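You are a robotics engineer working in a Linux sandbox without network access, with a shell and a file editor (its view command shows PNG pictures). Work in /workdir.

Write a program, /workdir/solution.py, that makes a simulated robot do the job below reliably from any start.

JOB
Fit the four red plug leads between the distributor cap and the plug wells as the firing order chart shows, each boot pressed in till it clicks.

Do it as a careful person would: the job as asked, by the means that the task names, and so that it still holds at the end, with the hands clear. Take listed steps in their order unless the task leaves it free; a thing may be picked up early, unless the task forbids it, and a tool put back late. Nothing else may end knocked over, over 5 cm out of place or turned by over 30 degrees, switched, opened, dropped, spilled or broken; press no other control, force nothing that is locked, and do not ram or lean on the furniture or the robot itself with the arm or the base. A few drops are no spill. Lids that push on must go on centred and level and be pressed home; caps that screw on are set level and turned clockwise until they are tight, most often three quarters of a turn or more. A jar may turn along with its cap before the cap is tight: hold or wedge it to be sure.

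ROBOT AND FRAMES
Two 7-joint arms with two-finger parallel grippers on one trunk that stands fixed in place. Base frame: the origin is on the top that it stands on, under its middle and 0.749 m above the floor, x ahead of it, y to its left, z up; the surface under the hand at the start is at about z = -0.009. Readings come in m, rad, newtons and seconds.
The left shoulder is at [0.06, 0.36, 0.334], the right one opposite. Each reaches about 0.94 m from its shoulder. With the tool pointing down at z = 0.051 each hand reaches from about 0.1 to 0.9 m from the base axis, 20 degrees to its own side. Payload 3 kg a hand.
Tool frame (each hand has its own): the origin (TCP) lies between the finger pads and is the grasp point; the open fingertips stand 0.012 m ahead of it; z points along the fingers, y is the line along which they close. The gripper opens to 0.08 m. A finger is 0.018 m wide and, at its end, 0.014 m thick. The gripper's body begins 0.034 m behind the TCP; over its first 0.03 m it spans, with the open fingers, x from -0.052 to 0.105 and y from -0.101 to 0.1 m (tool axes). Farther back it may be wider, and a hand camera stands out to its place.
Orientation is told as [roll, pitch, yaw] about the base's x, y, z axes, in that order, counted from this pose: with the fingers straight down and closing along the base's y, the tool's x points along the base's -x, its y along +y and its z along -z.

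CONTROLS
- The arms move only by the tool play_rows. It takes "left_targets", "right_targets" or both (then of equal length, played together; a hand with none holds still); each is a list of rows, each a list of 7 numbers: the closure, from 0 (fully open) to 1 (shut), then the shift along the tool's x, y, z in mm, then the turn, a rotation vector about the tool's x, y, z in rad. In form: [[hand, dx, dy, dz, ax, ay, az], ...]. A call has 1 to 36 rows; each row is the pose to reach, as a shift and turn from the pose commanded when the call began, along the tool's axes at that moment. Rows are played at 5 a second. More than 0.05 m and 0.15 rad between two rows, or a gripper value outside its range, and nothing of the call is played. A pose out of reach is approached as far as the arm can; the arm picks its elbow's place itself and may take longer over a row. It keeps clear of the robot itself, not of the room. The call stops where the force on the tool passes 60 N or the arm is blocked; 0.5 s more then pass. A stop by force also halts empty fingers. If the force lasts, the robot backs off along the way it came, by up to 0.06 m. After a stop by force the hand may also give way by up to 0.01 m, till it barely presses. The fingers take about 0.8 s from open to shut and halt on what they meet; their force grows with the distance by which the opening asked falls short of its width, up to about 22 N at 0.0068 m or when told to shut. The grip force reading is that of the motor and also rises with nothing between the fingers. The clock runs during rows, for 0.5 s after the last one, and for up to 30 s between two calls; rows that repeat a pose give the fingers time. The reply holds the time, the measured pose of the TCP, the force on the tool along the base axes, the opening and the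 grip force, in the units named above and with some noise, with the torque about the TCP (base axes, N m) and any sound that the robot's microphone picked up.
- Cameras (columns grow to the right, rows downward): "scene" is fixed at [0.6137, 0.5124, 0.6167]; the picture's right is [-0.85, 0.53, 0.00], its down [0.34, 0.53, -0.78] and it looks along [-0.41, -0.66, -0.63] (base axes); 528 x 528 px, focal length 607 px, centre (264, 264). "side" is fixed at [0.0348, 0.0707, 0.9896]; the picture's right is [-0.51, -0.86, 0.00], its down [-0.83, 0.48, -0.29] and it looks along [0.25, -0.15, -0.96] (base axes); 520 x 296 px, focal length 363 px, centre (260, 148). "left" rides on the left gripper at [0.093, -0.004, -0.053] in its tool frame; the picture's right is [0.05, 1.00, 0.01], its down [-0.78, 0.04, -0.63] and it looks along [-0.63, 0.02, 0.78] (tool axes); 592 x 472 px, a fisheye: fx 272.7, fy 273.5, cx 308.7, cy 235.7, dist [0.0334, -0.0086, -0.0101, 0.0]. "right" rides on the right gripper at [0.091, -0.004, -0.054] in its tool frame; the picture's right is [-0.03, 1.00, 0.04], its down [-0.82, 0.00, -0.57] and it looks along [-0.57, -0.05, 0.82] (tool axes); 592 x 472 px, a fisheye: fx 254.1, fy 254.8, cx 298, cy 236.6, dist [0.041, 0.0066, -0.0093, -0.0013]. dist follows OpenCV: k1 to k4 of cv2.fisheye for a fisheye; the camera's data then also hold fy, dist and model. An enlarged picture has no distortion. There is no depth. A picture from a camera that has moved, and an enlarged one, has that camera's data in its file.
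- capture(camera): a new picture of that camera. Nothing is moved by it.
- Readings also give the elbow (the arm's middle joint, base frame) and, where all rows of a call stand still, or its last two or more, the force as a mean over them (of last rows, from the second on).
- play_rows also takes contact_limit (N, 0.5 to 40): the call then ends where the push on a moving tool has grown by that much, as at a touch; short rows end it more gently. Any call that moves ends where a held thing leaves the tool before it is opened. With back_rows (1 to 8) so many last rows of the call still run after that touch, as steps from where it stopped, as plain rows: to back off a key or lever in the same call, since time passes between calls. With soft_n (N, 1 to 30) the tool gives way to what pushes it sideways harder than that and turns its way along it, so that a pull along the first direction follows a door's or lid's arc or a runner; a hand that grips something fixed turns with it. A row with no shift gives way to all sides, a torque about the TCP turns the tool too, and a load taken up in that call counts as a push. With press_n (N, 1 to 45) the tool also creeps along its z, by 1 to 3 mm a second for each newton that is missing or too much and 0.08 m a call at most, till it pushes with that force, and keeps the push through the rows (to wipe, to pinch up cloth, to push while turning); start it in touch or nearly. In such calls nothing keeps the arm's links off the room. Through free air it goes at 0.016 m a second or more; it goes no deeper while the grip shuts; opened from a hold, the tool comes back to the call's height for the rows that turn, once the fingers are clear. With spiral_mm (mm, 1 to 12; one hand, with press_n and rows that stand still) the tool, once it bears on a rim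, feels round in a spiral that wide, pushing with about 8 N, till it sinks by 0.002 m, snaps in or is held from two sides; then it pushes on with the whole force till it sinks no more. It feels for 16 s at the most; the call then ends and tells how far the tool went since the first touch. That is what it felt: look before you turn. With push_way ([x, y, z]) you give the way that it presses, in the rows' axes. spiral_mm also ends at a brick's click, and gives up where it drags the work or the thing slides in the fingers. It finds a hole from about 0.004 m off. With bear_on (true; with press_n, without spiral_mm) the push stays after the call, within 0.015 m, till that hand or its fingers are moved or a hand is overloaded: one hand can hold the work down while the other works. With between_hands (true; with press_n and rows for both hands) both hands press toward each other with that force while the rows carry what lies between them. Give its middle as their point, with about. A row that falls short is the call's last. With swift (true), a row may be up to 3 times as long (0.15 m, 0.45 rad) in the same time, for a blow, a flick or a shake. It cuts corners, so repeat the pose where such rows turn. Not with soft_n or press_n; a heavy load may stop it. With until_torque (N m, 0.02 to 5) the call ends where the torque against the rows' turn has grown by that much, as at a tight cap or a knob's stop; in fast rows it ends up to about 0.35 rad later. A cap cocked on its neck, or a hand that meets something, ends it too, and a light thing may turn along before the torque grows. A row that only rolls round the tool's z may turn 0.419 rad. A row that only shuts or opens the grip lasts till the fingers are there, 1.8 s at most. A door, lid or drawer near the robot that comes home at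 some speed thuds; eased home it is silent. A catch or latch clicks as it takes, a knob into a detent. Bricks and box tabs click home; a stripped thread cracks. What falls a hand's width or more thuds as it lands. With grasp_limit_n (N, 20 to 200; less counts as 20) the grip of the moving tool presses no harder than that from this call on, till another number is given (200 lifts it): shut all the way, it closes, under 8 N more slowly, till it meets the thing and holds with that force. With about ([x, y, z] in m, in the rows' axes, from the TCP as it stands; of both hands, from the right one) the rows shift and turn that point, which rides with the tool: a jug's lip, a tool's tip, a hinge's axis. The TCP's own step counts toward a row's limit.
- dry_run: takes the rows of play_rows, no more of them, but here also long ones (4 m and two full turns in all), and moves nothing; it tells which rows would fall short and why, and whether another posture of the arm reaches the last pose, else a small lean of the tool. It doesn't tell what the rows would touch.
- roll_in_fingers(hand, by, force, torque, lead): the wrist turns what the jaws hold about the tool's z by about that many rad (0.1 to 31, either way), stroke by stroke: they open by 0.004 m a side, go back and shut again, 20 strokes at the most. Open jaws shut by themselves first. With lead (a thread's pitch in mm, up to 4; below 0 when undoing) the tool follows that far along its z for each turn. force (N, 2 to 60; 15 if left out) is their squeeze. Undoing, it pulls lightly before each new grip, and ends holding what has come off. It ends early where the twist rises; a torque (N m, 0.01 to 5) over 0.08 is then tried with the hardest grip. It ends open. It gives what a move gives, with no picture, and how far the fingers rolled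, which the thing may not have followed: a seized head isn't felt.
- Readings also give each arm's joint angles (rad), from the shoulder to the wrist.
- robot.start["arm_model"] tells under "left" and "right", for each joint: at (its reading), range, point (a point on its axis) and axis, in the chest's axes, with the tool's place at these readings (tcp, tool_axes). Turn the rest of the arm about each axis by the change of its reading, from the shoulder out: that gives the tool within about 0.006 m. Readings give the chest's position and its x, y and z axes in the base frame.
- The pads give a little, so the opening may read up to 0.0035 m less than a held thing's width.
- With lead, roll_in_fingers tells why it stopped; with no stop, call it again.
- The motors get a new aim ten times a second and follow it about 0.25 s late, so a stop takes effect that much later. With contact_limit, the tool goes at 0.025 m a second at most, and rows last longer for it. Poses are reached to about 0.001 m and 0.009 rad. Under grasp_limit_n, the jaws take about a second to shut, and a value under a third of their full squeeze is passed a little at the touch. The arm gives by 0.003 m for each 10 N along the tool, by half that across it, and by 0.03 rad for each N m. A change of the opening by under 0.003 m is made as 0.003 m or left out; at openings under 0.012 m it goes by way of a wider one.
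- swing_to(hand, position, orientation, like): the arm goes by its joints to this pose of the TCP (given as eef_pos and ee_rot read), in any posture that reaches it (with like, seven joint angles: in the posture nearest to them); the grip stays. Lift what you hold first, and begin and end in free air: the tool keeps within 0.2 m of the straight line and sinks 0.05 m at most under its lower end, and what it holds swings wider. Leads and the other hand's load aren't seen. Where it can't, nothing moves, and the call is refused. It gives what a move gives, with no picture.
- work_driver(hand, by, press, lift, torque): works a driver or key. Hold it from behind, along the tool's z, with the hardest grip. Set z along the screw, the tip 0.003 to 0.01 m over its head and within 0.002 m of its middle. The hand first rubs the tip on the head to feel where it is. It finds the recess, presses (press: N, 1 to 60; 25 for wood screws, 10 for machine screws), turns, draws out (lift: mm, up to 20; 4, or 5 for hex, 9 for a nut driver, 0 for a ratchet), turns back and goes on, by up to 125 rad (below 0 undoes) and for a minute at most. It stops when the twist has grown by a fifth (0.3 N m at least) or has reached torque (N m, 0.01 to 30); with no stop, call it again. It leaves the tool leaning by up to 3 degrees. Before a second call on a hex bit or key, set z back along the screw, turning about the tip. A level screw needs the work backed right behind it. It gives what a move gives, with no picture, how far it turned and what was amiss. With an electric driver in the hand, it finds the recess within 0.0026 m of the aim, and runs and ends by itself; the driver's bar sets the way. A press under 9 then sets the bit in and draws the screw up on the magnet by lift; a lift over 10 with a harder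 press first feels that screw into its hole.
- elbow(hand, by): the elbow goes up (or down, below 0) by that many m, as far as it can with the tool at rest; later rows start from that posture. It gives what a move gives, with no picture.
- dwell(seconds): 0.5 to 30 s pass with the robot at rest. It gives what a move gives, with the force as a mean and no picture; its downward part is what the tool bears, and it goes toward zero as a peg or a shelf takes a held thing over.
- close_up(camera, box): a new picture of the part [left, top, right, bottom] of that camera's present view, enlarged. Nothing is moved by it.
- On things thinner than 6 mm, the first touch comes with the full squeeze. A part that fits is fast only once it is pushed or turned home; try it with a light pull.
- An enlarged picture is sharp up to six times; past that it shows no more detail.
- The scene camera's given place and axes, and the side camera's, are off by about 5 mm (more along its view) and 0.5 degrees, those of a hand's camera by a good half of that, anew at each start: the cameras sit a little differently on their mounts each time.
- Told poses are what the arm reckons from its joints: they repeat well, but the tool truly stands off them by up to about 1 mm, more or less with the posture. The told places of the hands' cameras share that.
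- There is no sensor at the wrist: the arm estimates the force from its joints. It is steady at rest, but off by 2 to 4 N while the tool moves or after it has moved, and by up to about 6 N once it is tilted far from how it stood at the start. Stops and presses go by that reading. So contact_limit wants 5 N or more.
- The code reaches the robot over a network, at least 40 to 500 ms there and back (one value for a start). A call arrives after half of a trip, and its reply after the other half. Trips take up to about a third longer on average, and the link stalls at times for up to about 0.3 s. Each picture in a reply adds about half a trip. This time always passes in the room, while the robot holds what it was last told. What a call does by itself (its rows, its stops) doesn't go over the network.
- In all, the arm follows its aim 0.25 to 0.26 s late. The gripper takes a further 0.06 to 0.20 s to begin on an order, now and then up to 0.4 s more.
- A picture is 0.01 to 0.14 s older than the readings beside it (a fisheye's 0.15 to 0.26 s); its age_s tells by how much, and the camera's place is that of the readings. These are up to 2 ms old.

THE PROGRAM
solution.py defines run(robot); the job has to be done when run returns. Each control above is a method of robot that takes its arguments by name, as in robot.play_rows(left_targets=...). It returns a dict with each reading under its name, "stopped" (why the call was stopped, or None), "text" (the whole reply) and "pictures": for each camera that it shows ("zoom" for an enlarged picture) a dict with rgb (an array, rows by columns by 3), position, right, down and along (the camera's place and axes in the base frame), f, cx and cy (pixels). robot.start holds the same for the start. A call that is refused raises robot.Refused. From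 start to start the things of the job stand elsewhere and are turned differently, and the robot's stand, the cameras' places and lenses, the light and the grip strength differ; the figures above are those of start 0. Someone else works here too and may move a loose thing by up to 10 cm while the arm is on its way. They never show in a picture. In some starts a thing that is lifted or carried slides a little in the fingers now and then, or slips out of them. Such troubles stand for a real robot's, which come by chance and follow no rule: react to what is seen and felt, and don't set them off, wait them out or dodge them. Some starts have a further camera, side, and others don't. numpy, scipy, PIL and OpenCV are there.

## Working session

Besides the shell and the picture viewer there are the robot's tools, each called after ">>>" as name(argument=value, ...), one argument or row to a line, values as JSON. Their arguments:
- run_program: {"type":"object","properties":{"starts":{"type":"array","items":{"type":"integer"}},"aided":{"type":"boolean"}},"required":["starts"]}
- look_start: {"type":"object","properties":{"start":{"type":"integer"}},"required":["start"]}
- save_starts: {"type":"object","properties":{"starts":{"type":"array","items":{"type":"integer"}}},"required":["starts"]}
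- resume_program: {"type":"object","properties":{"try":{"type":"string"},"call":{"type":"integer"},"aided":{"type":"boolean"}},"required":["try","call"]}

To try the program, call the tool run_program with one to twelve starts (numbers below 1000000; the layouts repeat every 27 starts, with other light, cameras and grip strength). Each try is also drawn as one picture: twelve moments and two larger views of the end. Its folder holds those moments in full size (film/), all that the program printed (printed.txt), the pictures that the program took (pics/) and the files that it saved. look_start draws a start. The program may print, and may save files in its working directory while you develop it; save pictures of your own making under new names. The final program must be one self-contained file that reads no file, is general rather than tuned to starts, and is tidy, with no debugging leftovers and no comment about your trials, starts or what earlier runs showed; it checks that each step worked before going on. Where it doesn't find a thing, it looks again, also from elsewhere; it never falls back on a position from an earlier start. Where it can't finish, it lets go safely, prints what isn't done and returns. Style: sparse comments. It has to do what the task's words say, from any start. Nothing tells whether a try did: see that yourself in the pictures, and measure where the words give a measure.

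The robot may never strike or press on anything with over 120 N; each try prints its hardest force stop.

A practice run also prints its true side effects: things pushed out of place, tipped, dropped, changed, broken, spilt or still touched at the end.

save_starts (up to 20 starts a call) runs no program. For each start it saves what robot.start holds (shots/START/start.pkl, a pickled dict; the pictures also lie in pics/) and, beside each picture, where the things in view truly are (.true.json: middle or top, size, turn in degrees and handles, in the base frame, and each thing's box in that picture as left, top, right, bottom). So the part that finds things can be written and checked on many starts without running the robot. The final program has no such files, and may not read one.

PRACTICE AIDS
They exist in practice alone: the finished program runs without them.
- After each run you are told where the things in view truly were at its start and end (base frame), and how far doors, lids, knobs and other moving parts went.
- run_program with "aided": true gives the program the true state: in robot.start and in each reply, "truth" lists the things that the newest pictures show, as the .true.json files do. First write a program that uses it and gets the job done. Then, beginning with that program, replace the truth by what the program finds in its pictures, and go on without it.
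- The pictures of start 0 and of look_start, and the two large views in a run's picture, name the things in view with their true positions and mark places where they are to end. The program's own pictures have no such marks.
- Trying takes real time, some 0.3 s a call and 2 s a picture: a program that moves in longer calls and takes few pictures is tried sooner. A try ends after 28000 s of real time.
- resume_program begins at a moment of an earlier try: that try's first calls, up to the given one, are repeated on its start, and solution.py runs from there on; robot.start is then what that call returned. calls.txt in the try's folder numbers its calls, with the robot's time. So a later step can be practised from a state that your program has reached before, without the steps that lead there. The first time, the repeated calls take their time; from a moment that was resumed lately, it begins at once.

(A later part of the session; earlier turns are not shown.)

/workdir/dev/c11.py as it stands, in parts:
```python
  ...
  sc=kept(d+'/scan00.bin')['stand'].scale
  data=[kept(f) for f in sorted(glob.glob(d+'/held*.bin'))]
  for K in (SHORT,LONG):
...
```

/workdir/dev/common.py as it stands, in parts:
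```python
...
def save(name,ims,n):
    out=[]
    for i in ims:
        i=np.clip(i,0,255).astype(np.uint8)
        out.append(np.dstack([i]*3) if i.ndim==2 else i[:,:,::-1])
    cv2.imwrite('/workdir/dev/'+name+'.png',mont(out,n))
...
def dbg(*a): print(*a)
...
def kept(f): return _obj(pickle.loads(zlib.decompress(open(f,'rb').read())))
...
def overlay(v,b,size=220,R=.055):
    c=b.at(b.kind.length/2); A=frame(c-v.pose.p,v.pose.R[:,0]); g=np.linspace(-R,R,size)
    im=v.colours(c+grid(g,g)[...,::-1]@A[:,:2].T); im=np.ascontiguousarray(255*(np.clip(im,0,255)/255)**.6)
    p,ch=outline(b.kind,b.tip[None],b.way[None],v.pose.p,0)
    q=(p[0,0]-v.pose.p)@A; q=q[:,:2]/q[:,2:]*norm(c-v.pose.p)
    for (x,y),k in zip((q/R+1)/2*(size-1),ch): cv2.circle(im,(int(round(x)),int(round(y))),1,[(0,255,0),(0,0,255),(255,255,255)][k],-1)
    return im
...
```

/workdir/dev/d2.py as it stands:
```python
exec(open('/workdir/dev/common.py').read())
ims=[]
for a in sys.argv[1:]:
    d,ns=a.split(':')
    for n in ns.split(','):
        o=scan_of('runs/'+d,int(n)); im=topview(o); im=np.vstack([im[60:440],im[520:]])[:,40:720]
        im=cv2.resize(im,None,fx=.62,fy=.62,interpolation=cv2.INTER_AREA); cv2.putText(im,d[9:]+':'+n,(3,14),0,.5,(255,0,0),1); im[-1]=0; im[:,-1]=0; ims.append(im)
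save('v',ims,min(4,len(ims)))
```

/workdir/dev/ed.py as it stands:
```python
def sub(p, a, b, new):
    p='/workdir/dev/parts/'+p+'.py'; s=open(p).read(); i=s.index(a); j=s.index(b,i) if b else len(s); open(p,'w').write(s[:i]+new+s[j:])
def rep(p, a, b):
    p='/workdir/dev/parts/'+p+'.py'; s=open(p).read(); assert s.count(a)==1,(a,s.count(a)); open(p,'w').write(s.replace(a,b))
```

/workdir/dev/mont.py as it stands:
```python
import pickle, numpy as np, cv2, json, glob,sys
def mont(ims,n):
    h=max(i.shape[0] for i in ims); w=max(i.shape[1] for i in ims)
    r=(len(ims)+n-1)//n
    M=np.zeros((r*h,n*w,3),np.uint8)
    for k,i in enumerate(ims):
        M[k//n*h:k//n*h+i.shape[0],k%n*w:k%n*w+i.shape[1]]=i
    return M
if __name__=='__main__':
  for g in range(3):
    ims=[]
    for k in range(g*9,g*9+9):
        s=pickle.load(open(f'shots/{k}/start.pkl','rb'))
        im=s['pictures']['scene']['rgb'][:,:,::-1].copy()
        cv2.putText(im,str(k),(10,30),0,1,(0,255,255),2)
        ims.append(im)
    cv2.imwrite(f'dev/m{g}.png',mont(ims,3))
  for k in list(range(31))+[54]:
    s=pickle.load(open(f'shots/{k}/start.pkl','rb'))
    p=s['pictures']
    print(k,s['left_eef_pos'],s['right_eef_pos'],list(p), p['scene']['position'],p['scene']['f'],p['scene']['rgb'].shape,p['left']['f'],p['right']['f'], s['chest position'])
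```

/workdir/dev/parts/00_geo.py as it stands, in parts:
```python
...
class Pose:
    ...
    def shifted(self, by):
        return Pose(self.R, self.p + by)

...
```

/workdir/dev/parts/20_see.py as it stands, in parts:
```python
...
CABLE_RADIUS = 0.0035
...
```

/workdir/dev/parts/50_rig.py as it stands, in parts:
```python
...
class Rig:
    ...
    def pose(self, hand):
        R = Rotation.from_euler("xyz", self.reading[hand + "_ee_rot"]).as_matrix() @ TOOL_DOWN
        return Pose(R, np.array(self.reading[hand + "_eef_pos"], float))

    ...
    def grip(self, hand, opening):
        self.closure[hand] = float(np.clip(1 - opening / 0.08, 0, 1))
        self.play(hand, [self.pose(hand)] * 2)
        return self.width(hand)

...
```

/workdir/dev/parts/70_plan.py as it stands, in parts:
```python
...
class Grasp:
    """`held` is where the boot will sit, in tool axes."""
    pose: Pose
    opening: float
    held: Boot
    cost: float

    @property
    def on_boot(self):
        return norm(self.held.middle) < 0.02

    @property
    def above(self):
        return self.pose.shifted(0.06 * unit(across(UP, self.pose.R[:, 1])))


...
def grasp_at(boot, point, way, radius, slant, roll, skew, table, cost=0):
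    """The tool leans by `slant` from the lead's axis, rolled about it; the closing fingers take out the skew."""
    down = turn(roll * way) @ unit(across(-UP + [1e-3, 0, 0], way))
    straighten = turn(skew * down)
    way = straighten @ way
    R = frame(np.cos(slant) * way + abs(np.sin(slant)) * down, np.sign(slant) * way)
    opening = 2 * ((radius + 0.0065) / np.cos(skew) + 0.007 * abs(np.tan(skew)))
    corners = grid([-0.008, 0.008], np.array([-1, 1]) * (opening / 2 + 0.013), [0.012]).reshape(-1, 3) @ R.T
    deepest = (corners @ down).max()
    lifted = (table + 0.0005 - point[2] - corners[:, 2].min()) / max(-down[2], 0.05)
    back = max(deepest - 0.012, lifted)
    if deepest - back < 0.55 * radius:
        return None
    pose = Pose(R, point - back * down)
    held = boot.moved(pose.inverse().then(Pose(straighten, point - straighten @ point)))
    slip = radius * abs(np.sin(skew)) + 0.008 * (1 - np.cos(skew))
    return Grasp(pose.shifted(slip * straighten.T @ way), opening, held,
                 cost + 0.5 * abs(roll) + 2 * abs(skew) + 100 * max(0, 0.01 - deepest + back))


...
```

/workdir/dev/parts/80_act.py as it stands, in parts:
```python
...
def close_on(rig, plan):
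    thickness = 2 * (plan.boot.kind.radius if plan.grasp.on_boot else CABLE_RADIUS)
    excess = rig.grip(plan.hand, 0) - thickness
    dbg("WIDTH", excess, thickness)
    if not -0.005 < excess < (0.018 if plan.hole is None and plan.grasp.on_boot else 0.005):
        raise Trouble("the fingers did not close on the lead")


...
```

View /workdir/dev/v.png

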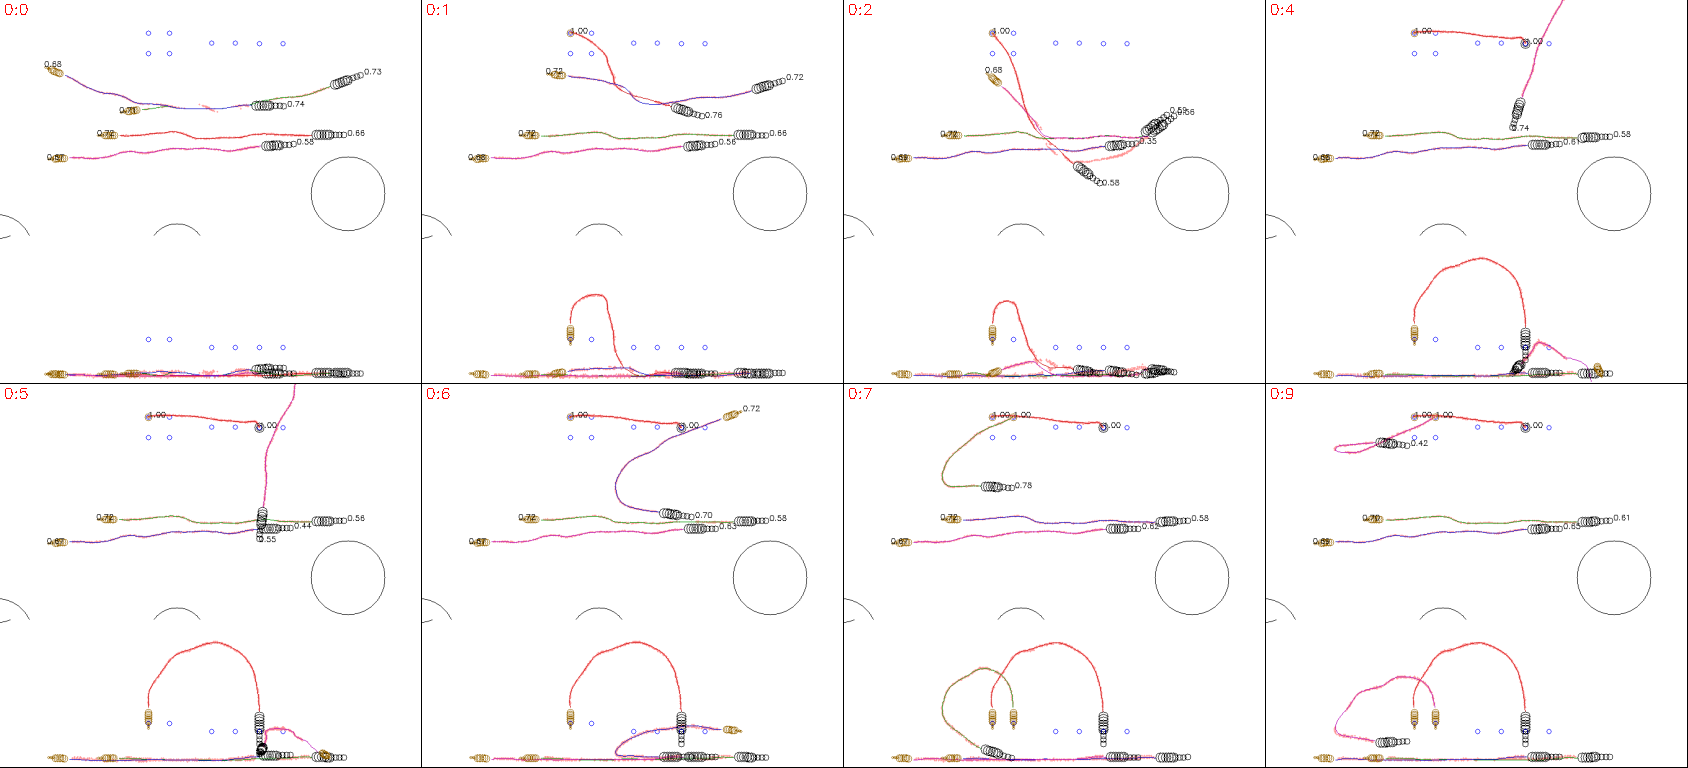

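```bash
cd /workdir && python3 dev/sum.py 020_start17 020_start3; tail -2 runs/020_start17/dbg.txt | cut -c1-200; tail -2 runs/020_start3/dbg.txt | cut -c1-200; ls -l --time-style=full-iso runs/020_start*/dbg.txt | cut -c28-; dmesg 2>/dev/null | tail -3
```

```text
== 020_start17
0) llllssss -- -- -- -- | h5 s (-7,25,0) l c3.9 g0.7 sl50 ro0 sk0 az45 #55 P33!
1) llllsss -- -- -- 5- | h- l (21,28,4) r c11.4 g5.5 sl16 ro-20 sk4 az-148 #106 T:the lead was lost while lifting it
2) llllsss -- -- -- 5-
== 020_start3
0) llllssss -- -- -- --* | h5 s (-6,32,0) r c4.7 g1.5 sl64 ro1 sk15 az22 #55 RG P21!
1) llllsss 5- -- --* --* | h2 l (-14,-7,4) r c3.1 g1.0 sl57 ro29 sk0 az45 #109 P!
2) lllsss 52 -- -- --
  plan left long [0.1108 0.0486 0.0074] grasps 29 seats [18, 18, 18, 18, 18, 16, 18, 18, 18, 16, 16, 18]
  plan right long [0.1108 0.0486 0.0074] grasps 29 seats [18, 18, 18, 18, 18, 16, 18, 18, 18, 16, 16, 18]
  plan left short [0.1308 0.2159 0.0055] grasps 12 seats [10, 11, 10, 10, 10, 10, 10]
  plan right short [0.1308 0.2159 0.0055] grasps 12 seats [10, 11, 10, 10, 10, 10, 10]
9745 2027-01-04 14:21:23.500621051 +0000 runs/020_start0/dbg.txt
0436 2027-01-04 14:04:56.656573874 +0000 runs/020_start1/dbg.txt
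0336 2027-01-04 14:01:55.148565197 +0000 runs/020_start10/dbg.txt
6098 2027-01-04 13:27:15.544465779 +0000 runs/020_start17/dbg.txt
4314 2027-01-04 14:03:47.428570564 +0000 runs/020_start20/dbg.txt
3252 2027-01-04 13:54:54.144545070 +0000 runs/020_start23/dbg.txt
3243 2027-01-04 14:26:34.724635930 +0000 runs/020_start26/dbg.txt
7792 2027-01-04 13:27:22.728466122 +0000 runs/020_start3/dbg.txt
```

```bash
cd /workdir && cat > /tmp/e.py <<'E'
exec(open('dev/ed.py').read())
rep('70_plan','''    slip = radius * abs(np.sin(skew)) + 0.008 * (1 - np.cos(skew))
    return Grasp(pose.shifted(slip * straighten.T @ way), opening, held,
                 cost + 0.5 * abs(roll) + 2 * abs(skew) + 100 * max(0, 0.01 - deepest + back))''','''    cost += 0.5 * abs(roll) + 2 * abs(skew) + 100 * max(0, 0.01 - deepest + back)
    return Grasp(pose, opening, 2 * radius, held, cost)''')
rep('70_plan','''    opening: float
    held''','''    opening: float
    thickness: float
    held''')
rep('80_act','''    thickness = 2 * (plan.boot.kind.radius if plan.grasp.on_boot else CABLE_RADIUS)
    excess = rig.grip(plan.hand, 0) - thickness
    dbg("WIDTH", excess, thickness)
    if not -0.005 < excess < (0.018 if plan.hole is None and plan.grasp.on_boot else 0.005):''','''    excess = rig.grip(plan.hand, 0) - plan.grasp.thickness
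    dbg("WIDTH", excess, plan.grasp.thickness)
    if not -0.005 < excess < (0.8 * plan.grasp.thickness if plan.hole is None else 0.005):''')
E
python3 /tmp/e.py; grep -A30 "^SCAN 8" runs/020_start10/dbg.txt | grep -vE "^#|  plan" | head -22;  grep -A60 "^PLAN 16" runs/020_start26/dbg.txt | sed -E 's/ +/ /g' | awk '/HELD 2/{p=1} p' | head -12 | cut -c1-200; python3 dev/d2.py 020_start10:8 020_start26:8,16,17; cat > dev/d7.py <<'E'
exec(open('/workdir/dev/common.py').read())
ims=[]
for a in sys.argv[1:]:
    d,k0,k1=a.split(':')
    for f in sorted(glob.glob('runs/'+d+'/held*.bin')):
        k=int(f.split('held')[1][:-4])
        if int(k0)<=k<=int(k1):
            V,h,s,p=kept(f)
            if len(V)==2:
                im=np.vstack([overlay(v,s,230,.04) for v in V]); cv2.putText(im,'%d %.2f %.0f'%(k,s.score,np.degrees(np.arccos(s.way[2]))),(2,12),0,.45,(255,255,0),1); ims.append(im)
save('v2',ims,min(7,len(ims)))
E
python3 dev/d7.py 020_start26:55:270
```

```text
SCAN 8 6 s0.71 l0.72 [(5, 2, 0.395, 0), (6, 3, 0.394, 0), (4, 0, 0.394, 0), (None, None, 0.391, 0)]
   place [-0.18    0.27    0.0079] short 0.0 25.0
   place [-0.26    0.39    0.0079] short 2.3 25.0
   place [-0.08    0.36    0.0079] short 2.3 24.0
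   place [-0.18   -0.03    0.0079] long 3.3 5.6
   place [-0.26   -0.06    0.0079] long 3.4 5.7
   place [-0.18   -0.15    0.0079] long 3.7 10.8
   place [-0.16    0.06    0.0079] long 4.3 5.8
  shift left 765 [0, 0, 0, 0, 0, 0, 0, 0]
  shift right 765 [0, 0, 0, 0, 0, 0, 0, 0]
TROUBLE no way to take the next boot
HELD 2 0.46 tip [ 0.4 -0.1 -2. ] tilt [-0.4 -4. ]
TROUBLE0 the boot cannot be brought upright over its hole
#824 play_rows right 1681.2 [0.3922, -0.1456, 0.1494] F [4.0, -0.3, 0.9] w 0.0191 q [ 2.48 0.61 -1.68 2.88 2.56 0.71 -2.19] 
#825 swing_to left 1684.5 [0.331, 0.5796, 0.4399] F [0.4, 0.0, 0.8] w 0.0242 q [-0.44 -0.69 -0.18 2.42 -0.12 1.4 -0.56] dq 0.02
#826 swing_to right 1686.1 [0.3906, -0.1576, 0.159] F [1.9, -0.6, 0.2] w 0.0191 q [ 2.53 0.59 -1.82 2.88 2.13 0.7 -2. ] dq 0.08
#827 swing_to right 1687.4 [0.3936, -0.1725, 0.1644] F [1.1, -0.3, -0.2] w 0.0191 q [ 2.56 0.52 -1.94 2.86 1.86 0.66 -1.93] dq 0.07
#828 swing_to right 1688.8 [0.3991, -0.1842, 0.1687] F [1.5, -0.6, 0.6] w 0.0191 q [ 2.47 0.52 -1.97 2.82 1.52 0.81 -1.86] dq 0.04
#829 swing_to right 1690.0 [0.3955, -0.2008, 0.1685] F [0.8, -1.8, 1.1] w 0.0191 q [ 2.38 0.55 -1.97 2.8 1.33 0.92 -1.81] dq 0.04
#830 swing_to right 1691.2 [0.3861, -0.2136, 0.1476] F [1.1, -0.7, 1.4] w 0.0191 q [ 2.29 0.49 -1.89 2.8 1.26 0.9 -1.78] dq 0.04
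#831 swing_to right 1692.3 [0.3749, -0.2246, 0.1288] F [1.4, -0.4, 1.0] w 0.0191 q [ 2.2 0.41 -1.82 2.79 1.16 0.88 -1.74] dq 0.03
#832 swing_to REFUSED it found no way there; nothing moved
#833 swing_to right 1694.1 [0.3466, -0.2377, 0.0957] F [0.7, -1.6, 0.0] w 0.0191 q [ 1.84 0.23 -1.52 2.77 0.9 0.86 -1.64] dq 0.07
```

```bash
cd /workdir; wc -l dev/parts/*; cat dev/parts/70_plan*
```

```text
  160 dev/parts/00_geo.py
   60 dev/parts/10_stand.py
   68 dev/parts/15_holes.py
   72 dev/parts/17_chart.py
  423 dev/parts/20_see.py
   91 dev/parts/40_arm.py
   41 dev/parts/45_room.py
  319 dev/parts/50_rig.py
  152 dev/parts/60_survey.py
  280 dev/parts/70_plan.py
  298 dev/parts/80_act.py
 1964 total


# ---------------------------------------------------------------- choosing grasps and ways

EASY = 7  # plans that cost more come close to things or to the joints' ends


@dataclass(eq=False)
class Grasp:
    """`held` is where the boot will sit, in tool axes."""
    pose: Pose
    opening: float
    thickness: float
    held: Boot
    cost: float

    @property
    def on_boot(self):
        return norm(self.held.middle) < 0.02

    @property
    def above(self):
        return self.pose.shifted(0.06 * unit(across(UP, self.pose.R[:, 1])))


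@dataclass(eq=False)
class Plan:
    """With no `hole`, the boot is only laid elsewhere."""
    hand: str
    boot: Boot
    grasp: Grasp
    path: np.ndarray
    goal: Pose
    hole: int
    cost: float


def grasp_at(boot, point, way, radius, slant, roll, skew, table, cost=0):
    """The tool leans by `slant` from the lead's axis, rolled about it; the closing fingers take out the skew."""
    down = turn(roll * way) @ unit(across(-UP + [1e-3, 0, 0], way))
    straighten = turn(skew * down)
    way = straighten @ way
    R = frame(np.cos(slant) * way + abs(np.sin(slant)) * down, np.sign(slant) * way)
    opening = 2 * ((radius + 0.0065) / np.cos(skew) + 0.007 * abs(np.tan(skew)))
    corners = grid([-0.008, 0.008], np.array([-1, 1]) * (opening / 2 + 0.013), [0.012]).reshape(-1, 3) @ R.T
    deepest = (corners @ down).max()
    lifted = (table + 0.0005 - point[2] - corners[:, 2].min()) / max(-down[2], 0.05)
    back = max(deepest - 0.012, lifted)
    if deepest - back < 0.55 * radius:
        return None
    pose = Pose(R, point - back * down)
    held = boot.moved(pose.inverse().then(Pose(straighten, point - straighten @ point)))
    cost += 0.5 * abs(roll) + 2 * abs(skew) + 100 * max(0, 0.01 - deepest + back)
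    return Grasp(pose, opening, 2 * radius, held, cost)


def hand_costs(rig, hand, poses, openings, margin, cable=()):
    """What it costs to have the hand at these poses; infinite where it would hit something."""
    R, p = np.array([pose.R for pose in poses]).transpose(0, 2, 1), np.array([pose.p for pose in poses])[:, None]
    shell, fingers = rig.shell[hand], np.array([finger_spheres(opening) for opening in openings])
    body, tips = p + shell[:, :3] @ R, p + fingers[..., :3] @ R
    body_gap = (np.minimum(rig.room(body), body[..., 2] - rig.stand.table) - shell[:, 3]).min(axis=1)
    tip_gap = (rig.room(tips) - fingers[..., 3]).min(axis=1)
    cables = np.vstack([rig.soft, spheres(cable, CABLE_RADIUS)])
    brush = np.maximum(0, shell[:, 3] + 0.004 - sphere_gap(body, cables)).max(axis=1)
    brush += 3 * np.maximum(0, fingers[..., 3] + 0.004 - sphere_gap(tips, rig.soft)).max(axis=1)
    cost = 40 * brush + (brush / 0.012) ** 2 + ramp(body_gap, 0.012, 0) + 2 * ramp(tip_gap, 0.004, -0.002)
    return np.where((body_gap > margin) & (tip_gap > -0.001), cost, np.inf)


def regret(rig, hand, grasp):
    """Extra cost of a grasp for being like those that went wrong."""
    return sum(0.7 + (plan.hand == hand) * (0.7 + (norm(plan.grasp.pose.R - grasp.pose.R).max() < 0.3))
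               for plan in rig.failed if norm(plan.grasp.pose.p - grasp.pose.p) < 0.02)


def clear_grasps(rig, hand, grasps, cable):
    """Those of the grasps that the hand has room for, the best first."""
    grasps = [replace(g, cost=g.cost + regret(rig, hand, g)) for g in grasps if g]
    for height, share in ((0, 1), (0, 0.3), (0.5, 1), (1, 1)):
        if grasps:
            poses = [g.pose.shifted(height * (g.above.p - g.pose.p)) for g in grasps]
            costs = hand_costs(rig, hand, poses, [share * g.opening for g in grasps], 0.003, cable)
            grasps = [replace(g, cost=g.cost + c / 2) for g, c in zip(grasps, costs) if c < np.inf]
    return sorted(grasps, key=lambda grasp: grasp.cost)


def seat_pose(held, hole, heading):
    """The tool pose that has the held boot home in a hole, the fingers pointing along `heading`."""
    R = frame(-UP, heading) @ frame(held.way, [0, 0, 1]).T
    return Pose(R, hole - held.kind.plug * UP - R @ held.tip)


def heading_of(pose):
    return unit(across(pose.R[:, 2], UP))


def waiting_pose(seat, kind):
    return seat.shifted((kind.plug + 0.045) * UP - 0.02 * heading_of(seat))


def seat_options(rig, hand, held, hole):
    """(cost, pose) of the ways to put a held boot home, the best first."""
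    angles = np.radians([-70, -57, -45, -36, -28, -22, -17, -12, -6, 0, 6, 12, 17, 22, 28, 36, 45, 57, 70])
    poses = [seat_pose(held, rig.stand.holes[hole], turn(a * UP) @ rig.stand.back) for a in angles]
    openings = [2 * held.kind.radius + 0.007] * len(poses)
    costs = 0.8 * np.abs(angles - (0.25 if hole < 4 else -0.25))
    for lift, back in ((0, 0), (0.012, 0.025), (held.kind.plug + 0.03, 0.01)):
        moved = [pose.shifted(lift * UP - back * heading_of(pose)) for pose in poses]
        costs += hand_costs(rig, hand, moved, openings, 0) / 2
    return [(costs[k], poses[k]) for k in np.argsort(costs) if costs[k] < np.inf]


def wraps_hand(R, p, held, mate):
    """Whether, along these poses, the cable from the held boot to its seated mate gets wound round the hand."""
    x, _, z = unit(np.einsum("nij,ni->nj", R, mate.root + 0.06 * UP - p)).T
    bearing = np.unwrap(np.arctan2(z, -np.sign(held.way[0]) * x))
    return np.max((-bearing - np.pi / 2) * np.hypot(x, z)) > 0.2


def carry_path(rig, hand, start, end, grasp, mate):
    """Postures that take a held lead from one posture to another on a gentle arc; None if there are none."""
    arm = rig.arms[hand]
    a, b, share = arm.pose(start), arm.pose(end), np.linspace(0, 1, 7)[:, None]
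    spin, bow = turn_of(a.R.T @ b.R), 4 * share * (1 - share)
    load = np.vstack([finger_spheres(0.02)] + [grasp.held.balls()] * int(grasp.on_boot))
    seeds = start + share * (end - start)
    for stray, turns in itertools.product((0, 1), (a.R @ turn(share * spin), arm.forward(seeds)[0])):
        detour = (0.02 + 0.4 * abs(b.p[2] - a.p[2])) * UP + stray * rig.random.normal([0.01, 0, 0.05], 0.025)
        q = arm.solve(turns, a.p + share * (b.p - a.p) + bow * detour, seeds, 6)[0]
        fine = np.vstack([np.linspace(u, v, 5) for u, v in zip(q, q[1:])])
        R, p, _, _ = arm.forward(fine)
        turning = norm(turn_of(R[:-1].transpose(0, 2, 1) @ R[1:])).sum()
        if turning > norm(spin) + 1.3 or norm(np.diff(p, axis=0)).sum() > norm(b.p - a.p) + 0.2:
            continue
        if mate.seated and wraps_hand(R, p, grasp.held, mate):
            continue
        carried = p[:, None] + load[:, :3] @ R.transpose(0, 2, 1)
        gap = (np.minimum(rig.room(carried), carried[..., 2] - rig.stand.table - 0.01) - load[:, 3]).min(axis=1)
        centres, radii = arm.body(fine, np.vstack([load, rig.shell[hand]]))
        brush = (radii - sphere_gap(centres, rig.soft)).max(axis=1)
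        if (gap.min() > min(0.01, gap[0] - 0.002, gap[-1] - 0.002) and rig.arm_gap(hand, fine).min() > 0
                and brush.max() < max(0, brush[0], brush[-1]) + 0.008):
            return q
    return None


def working_postures(rig, hand, outer, inner):
    """(cost, posture) for the outer pose, from which the arm can go straight on to the inner one."""
    arm = rig.arms[hand]
    q = rig.postures(hand, outer)[:12]
    further, reached = arm.solve(inner.R, inner.p, q)
    gap = rig.arm_gap(hand, further)
    centres, radii = arm.body(further, np.zeros((0, 4)))
    costs = np.maximum(arm.strain(q), arm.strain(further)) + norm(further - q)
    costs += ramp((rig.room(centres) - radii).min(axis=1), 0.04, 0) + 30 * np.maximum(0, radii - sphere_gap(centres, rig.soft)).max(axis=1)
    return [(costs[k], q[k]) for k in np.flatnonzero(reached & (gap > 0) & (norm(further - q) < 1))]


def best_plan(rig, hand, boot, mate, choices, hole=None):
    """The cheapest way to carry out one of the choices, each a grasp with its (cost, outer pose, goal) ends."""
    pairs, known = [], {}
    for grasp, ends in choices:
        starts = working_postures(rig, hand, grasp.above, grasp.pose)
        for cost, outer, goal in ends if starts else ():
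            key = tuple(np.round(np.append(goal.R, goal.p), 2))
            if key not in known:
                known[key] = working_postures(rig, hand, outer, goal)
            found = [(grasp.cost + cost + a + b + 0.2 * norm(q - r), grasp, goal, q, r)
                     for (a, q), (b, r) in itertools.product(starts, known[key]) if np.abs(q - r).max() < 3.6]
            pairs += sorted(found, key=lambda pair: pair[0])[:3]
    for cost, grasp, goal, q, r in sorted(pairs, key=lambda pair: pair[0])[:120]:
        path = carry_path(rig, hand, q, r, grasp, mate)
        if path is not None:
            return Plan(hand, boot, grasp, path, goal, hole, cost)
    return None


def varied(items, pose_of, count, angle):
    """The first few items whose poses differ."""
    chosen = []
    for item in items:
        pose = pose_of(item)
        if len(chosen) < count and all(norm(turn_of(pose_of(c).R.T @ pose.R)) + 10 * norm(pose_of(c).p - pose.p) > angle
                                       for c in chosen):
            chosen.append(item)
    return chosen


def plan_fitting(rig, hand, boot, mate, hole, cable=()):
    kind = boot.kind
    point = boot.at(kind.plug + (0.0168 if kind.name == "short" else 0.0205))
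    rolls = np.arange(-180, 180, 15) if abs(boot.way[2]) > 0.2 else (0, -8, 8)
    angles = np.radians(list(itertools.product((50, 57, 64), rolls, (0, -15, 15, -28, 28))))
    grasps = [grasp_at(boot, point, boot.way, kind.radius, *a, rig.stand.table, 3 * (a[0] - angles[0, 0])) for a in angles]
    grasps = clear_grasps(rig, hand, grasps, cable)
    choices = []
    for grasp in dict.fromkeys(grasps[:3] + varied(grasps, lambda g: g.pose, 10, 0.2) + varied(grasps, lambda g: g.pose, 5, 0.7)):
        seats = seat_options(rig, hand, grasp.held, hole)
        choices.append((grasp, [(cost, waiting_pose(seat, kind), seat) for cost, seat in seats]))
    dbg("  plan", hand, kind.name, boot.tip, "grasps", len(grasps), "seats", [len(c[1]) for c in choices])
    plan = best_plan(rig, hand, boot, mate, choices, hole)
    return plan and replace(plan, cost=plan.cost + 1.5 * max(0, plan.cost - EASY))


def lying(kind, middle, way):
    return Boot(kind, middle + way * (kind.plug + kind.body) / 2, way)


def bench_spots(stand, lead, boot):
    """(cost, where the boot could lie, the boot to lay down for that): itself, or its mate, which draws it along."""
    mate, outward = lead.mate(boot), stand.pose.R[:, 1] * (1 if boot is lead.short else -1)
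    for place in grid(np.arange(-0.26, -0.07, 0.02), np.arange(-0.3, 0.42, 0.03), [boot.kind.radius]).reshape(-1, 3):
        middle = stand.pose.world(place)
        span = across(middle - mate.root, UP)
        stretch = norm(span) / lead.length
        if mate.seated:
            spot = laid = lying(boot.kind, middle, unit(span))
            cost = 12 * abs(stretch - 0.85) if stretch < 0.9 else np.inf
        elif span @ unit(boot.middle - mate.root) > 0.9 * lead.length:
            spot = laid = lying(boot.kind, middle, unit(unit(span) + across(boot.way, UP)))
            cost = 10 * abs(stretch - np.clip(stretch, 1.07, 1.25))
        else:
            far = middle - 1.12 * lead.length * outward + stand.pose.R @ [-0.17 - place[0], 0, 0]
            spot, laid = lying(boot.kind, middle, unit(middle - far)), lying(mate.kind, far, unit(far - middle))
            cost = 2.5
        if cost < np.inf and norm(middle - boot.middle) > 0.03:
            yield cost + 4 * norm(middle - boot.middle) - spot.way @ outward, spot, laid


def resting_places(rig, lead, boot, hole):
    """A few (cost, boot as laid down) after which the boot can be taken and fitted."""
    costs, spots, laid = zip(*bench_spots(rig.stand, lead, boot))
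    grasps = [grasp_at(b, b.middle, b.way, b.kind.radius, 1.0, 0, 0, rig.stand.table) for b in spots]
    costs = costs + rig.random.uniform(0, 0.5, len(costs))
    for shift in np.array([[0, 0, 0], [0.015, 0, 0], [-0.015, 0, 0], [0, 0.02, 0], [0, -0.02, 0]]):
        costs += np.minimum(hand_costs(rig, "left", [g.pose.shifted(shift) for g in grasps], [0.04] * len(grasps), 0.003), 3)
    places, doubt, middles = [], np.zeros(len(costs)), np.array([spot.middle for spot in spots])
    while len(places) < 14 and sum(fitting < EASY - 1 for _, fitting, _ in places) < 3:
        k = np.argmin(costs + doubt)
        plans = [plan_fitting(rig, hand, spots[k], lead.mate(boot), hole) for hand in HANDS]
        fitting = min([25] + [plan.cost for plan in plans if plan])
        places.append((costs[k] - costs.min(), fitting, laid[k]))
        dbg("   place", rig.stand.pose.local(spots[k].middle), laid[k].kind.name, "%.1f %.1f" % places[-1][:2])
        doubt = np.maximum(doubt, fitting * np.exp(-(norm(middles - middles[k]) / (0.025 + 0.002 * fitting)) ** 2))
    return sorted([(cost + fitting, place) for cost, fitting, place in places if fitting < 25], key=lambda item: item[0])[:4]


def plan_shifting(rig, hand, lead, boot, places):
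    """Take the boot any way round, or else the rest of its lead, and lay it at one of the places."""
    table, places = rig.stand.table, [(cost, place) for cost, place in places if place.kind.name == boot.kind.name]
    if not places:
        return None
    mate, line = lead.mate(boot), lead.line if boot is lead.short else lead.line[::-1]
    holds = [(cost, end.middle, end.way, end.kind.radius) for cost, end in ((0, boot), (6, mate))
             if end.score > 0.3 and not end.seated]
    holds += [(1.5 + 0.12 * k, line[k - 1:k + 2].mean(axis=0), unit(line[k - 2] - line[k + 2]), CABLE_RADIUS)
              for k in range(2, len(line) - (15 if mate.seated else 2), 3)]
    grasps = []
    for cost, point, way, radius in holds:
        rolls = (0, -20, 20, -40, 40) if point[2] > table + 0.018 else (0,)
        for slant, roll, skew in np.radians(list(itertools.product((52, 70, 90, -70, 110, 128, -90, -110, -128),
                                                                  rolls, (0, -25, 25, -50, 50)))):
            grasps.append(grasp_at(boot, np.maximum(point, [-9, -9, table + radius]), way, radius, slant, roll, skew, table,
                                   cost + abs(np.cos(slant)) * (3 if cost else 0.5)))
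    choices = []
    for grasp in varied(clear_grasps(rig, hand, grasps, line), lambda g: g.pose, 8, 0.7):
        ends = []
        for cost, place in places:
            full = frame(place.way, UP) @ frame(grasp.pose.R @ grasp.held.way, -grasp.pose.R[:, 2]).T
            for share in (1, 0.5):
                R = turn(share * turn_of(full)) @ grasp.pose.R
                goal = Pose(R, place.middle - R @ grasp.held.middle)
                goal.p[2] = table + 0.004 - (finger_spheres(0.03)[:, :3] @ R.T)[:, 2].min() + 0.0045
                extra = hand_costs(rig, hand, [goal], [0.03], 0.003)[0]
                if extra < np.inf:
                    ends.append((cost + extra + (1 - share) * 2 * norm(turn_of(full)), goal.shifted(0.05 * UP), goal))
        choices.append((grasp, sorted(ends, key=lambda end: end[0])[:3]))
    dbg("  shift", hand, len(grasps), [len(c[1]) for c in choices])
    return best_plan(rig, hand, boot, mate, choices)
```

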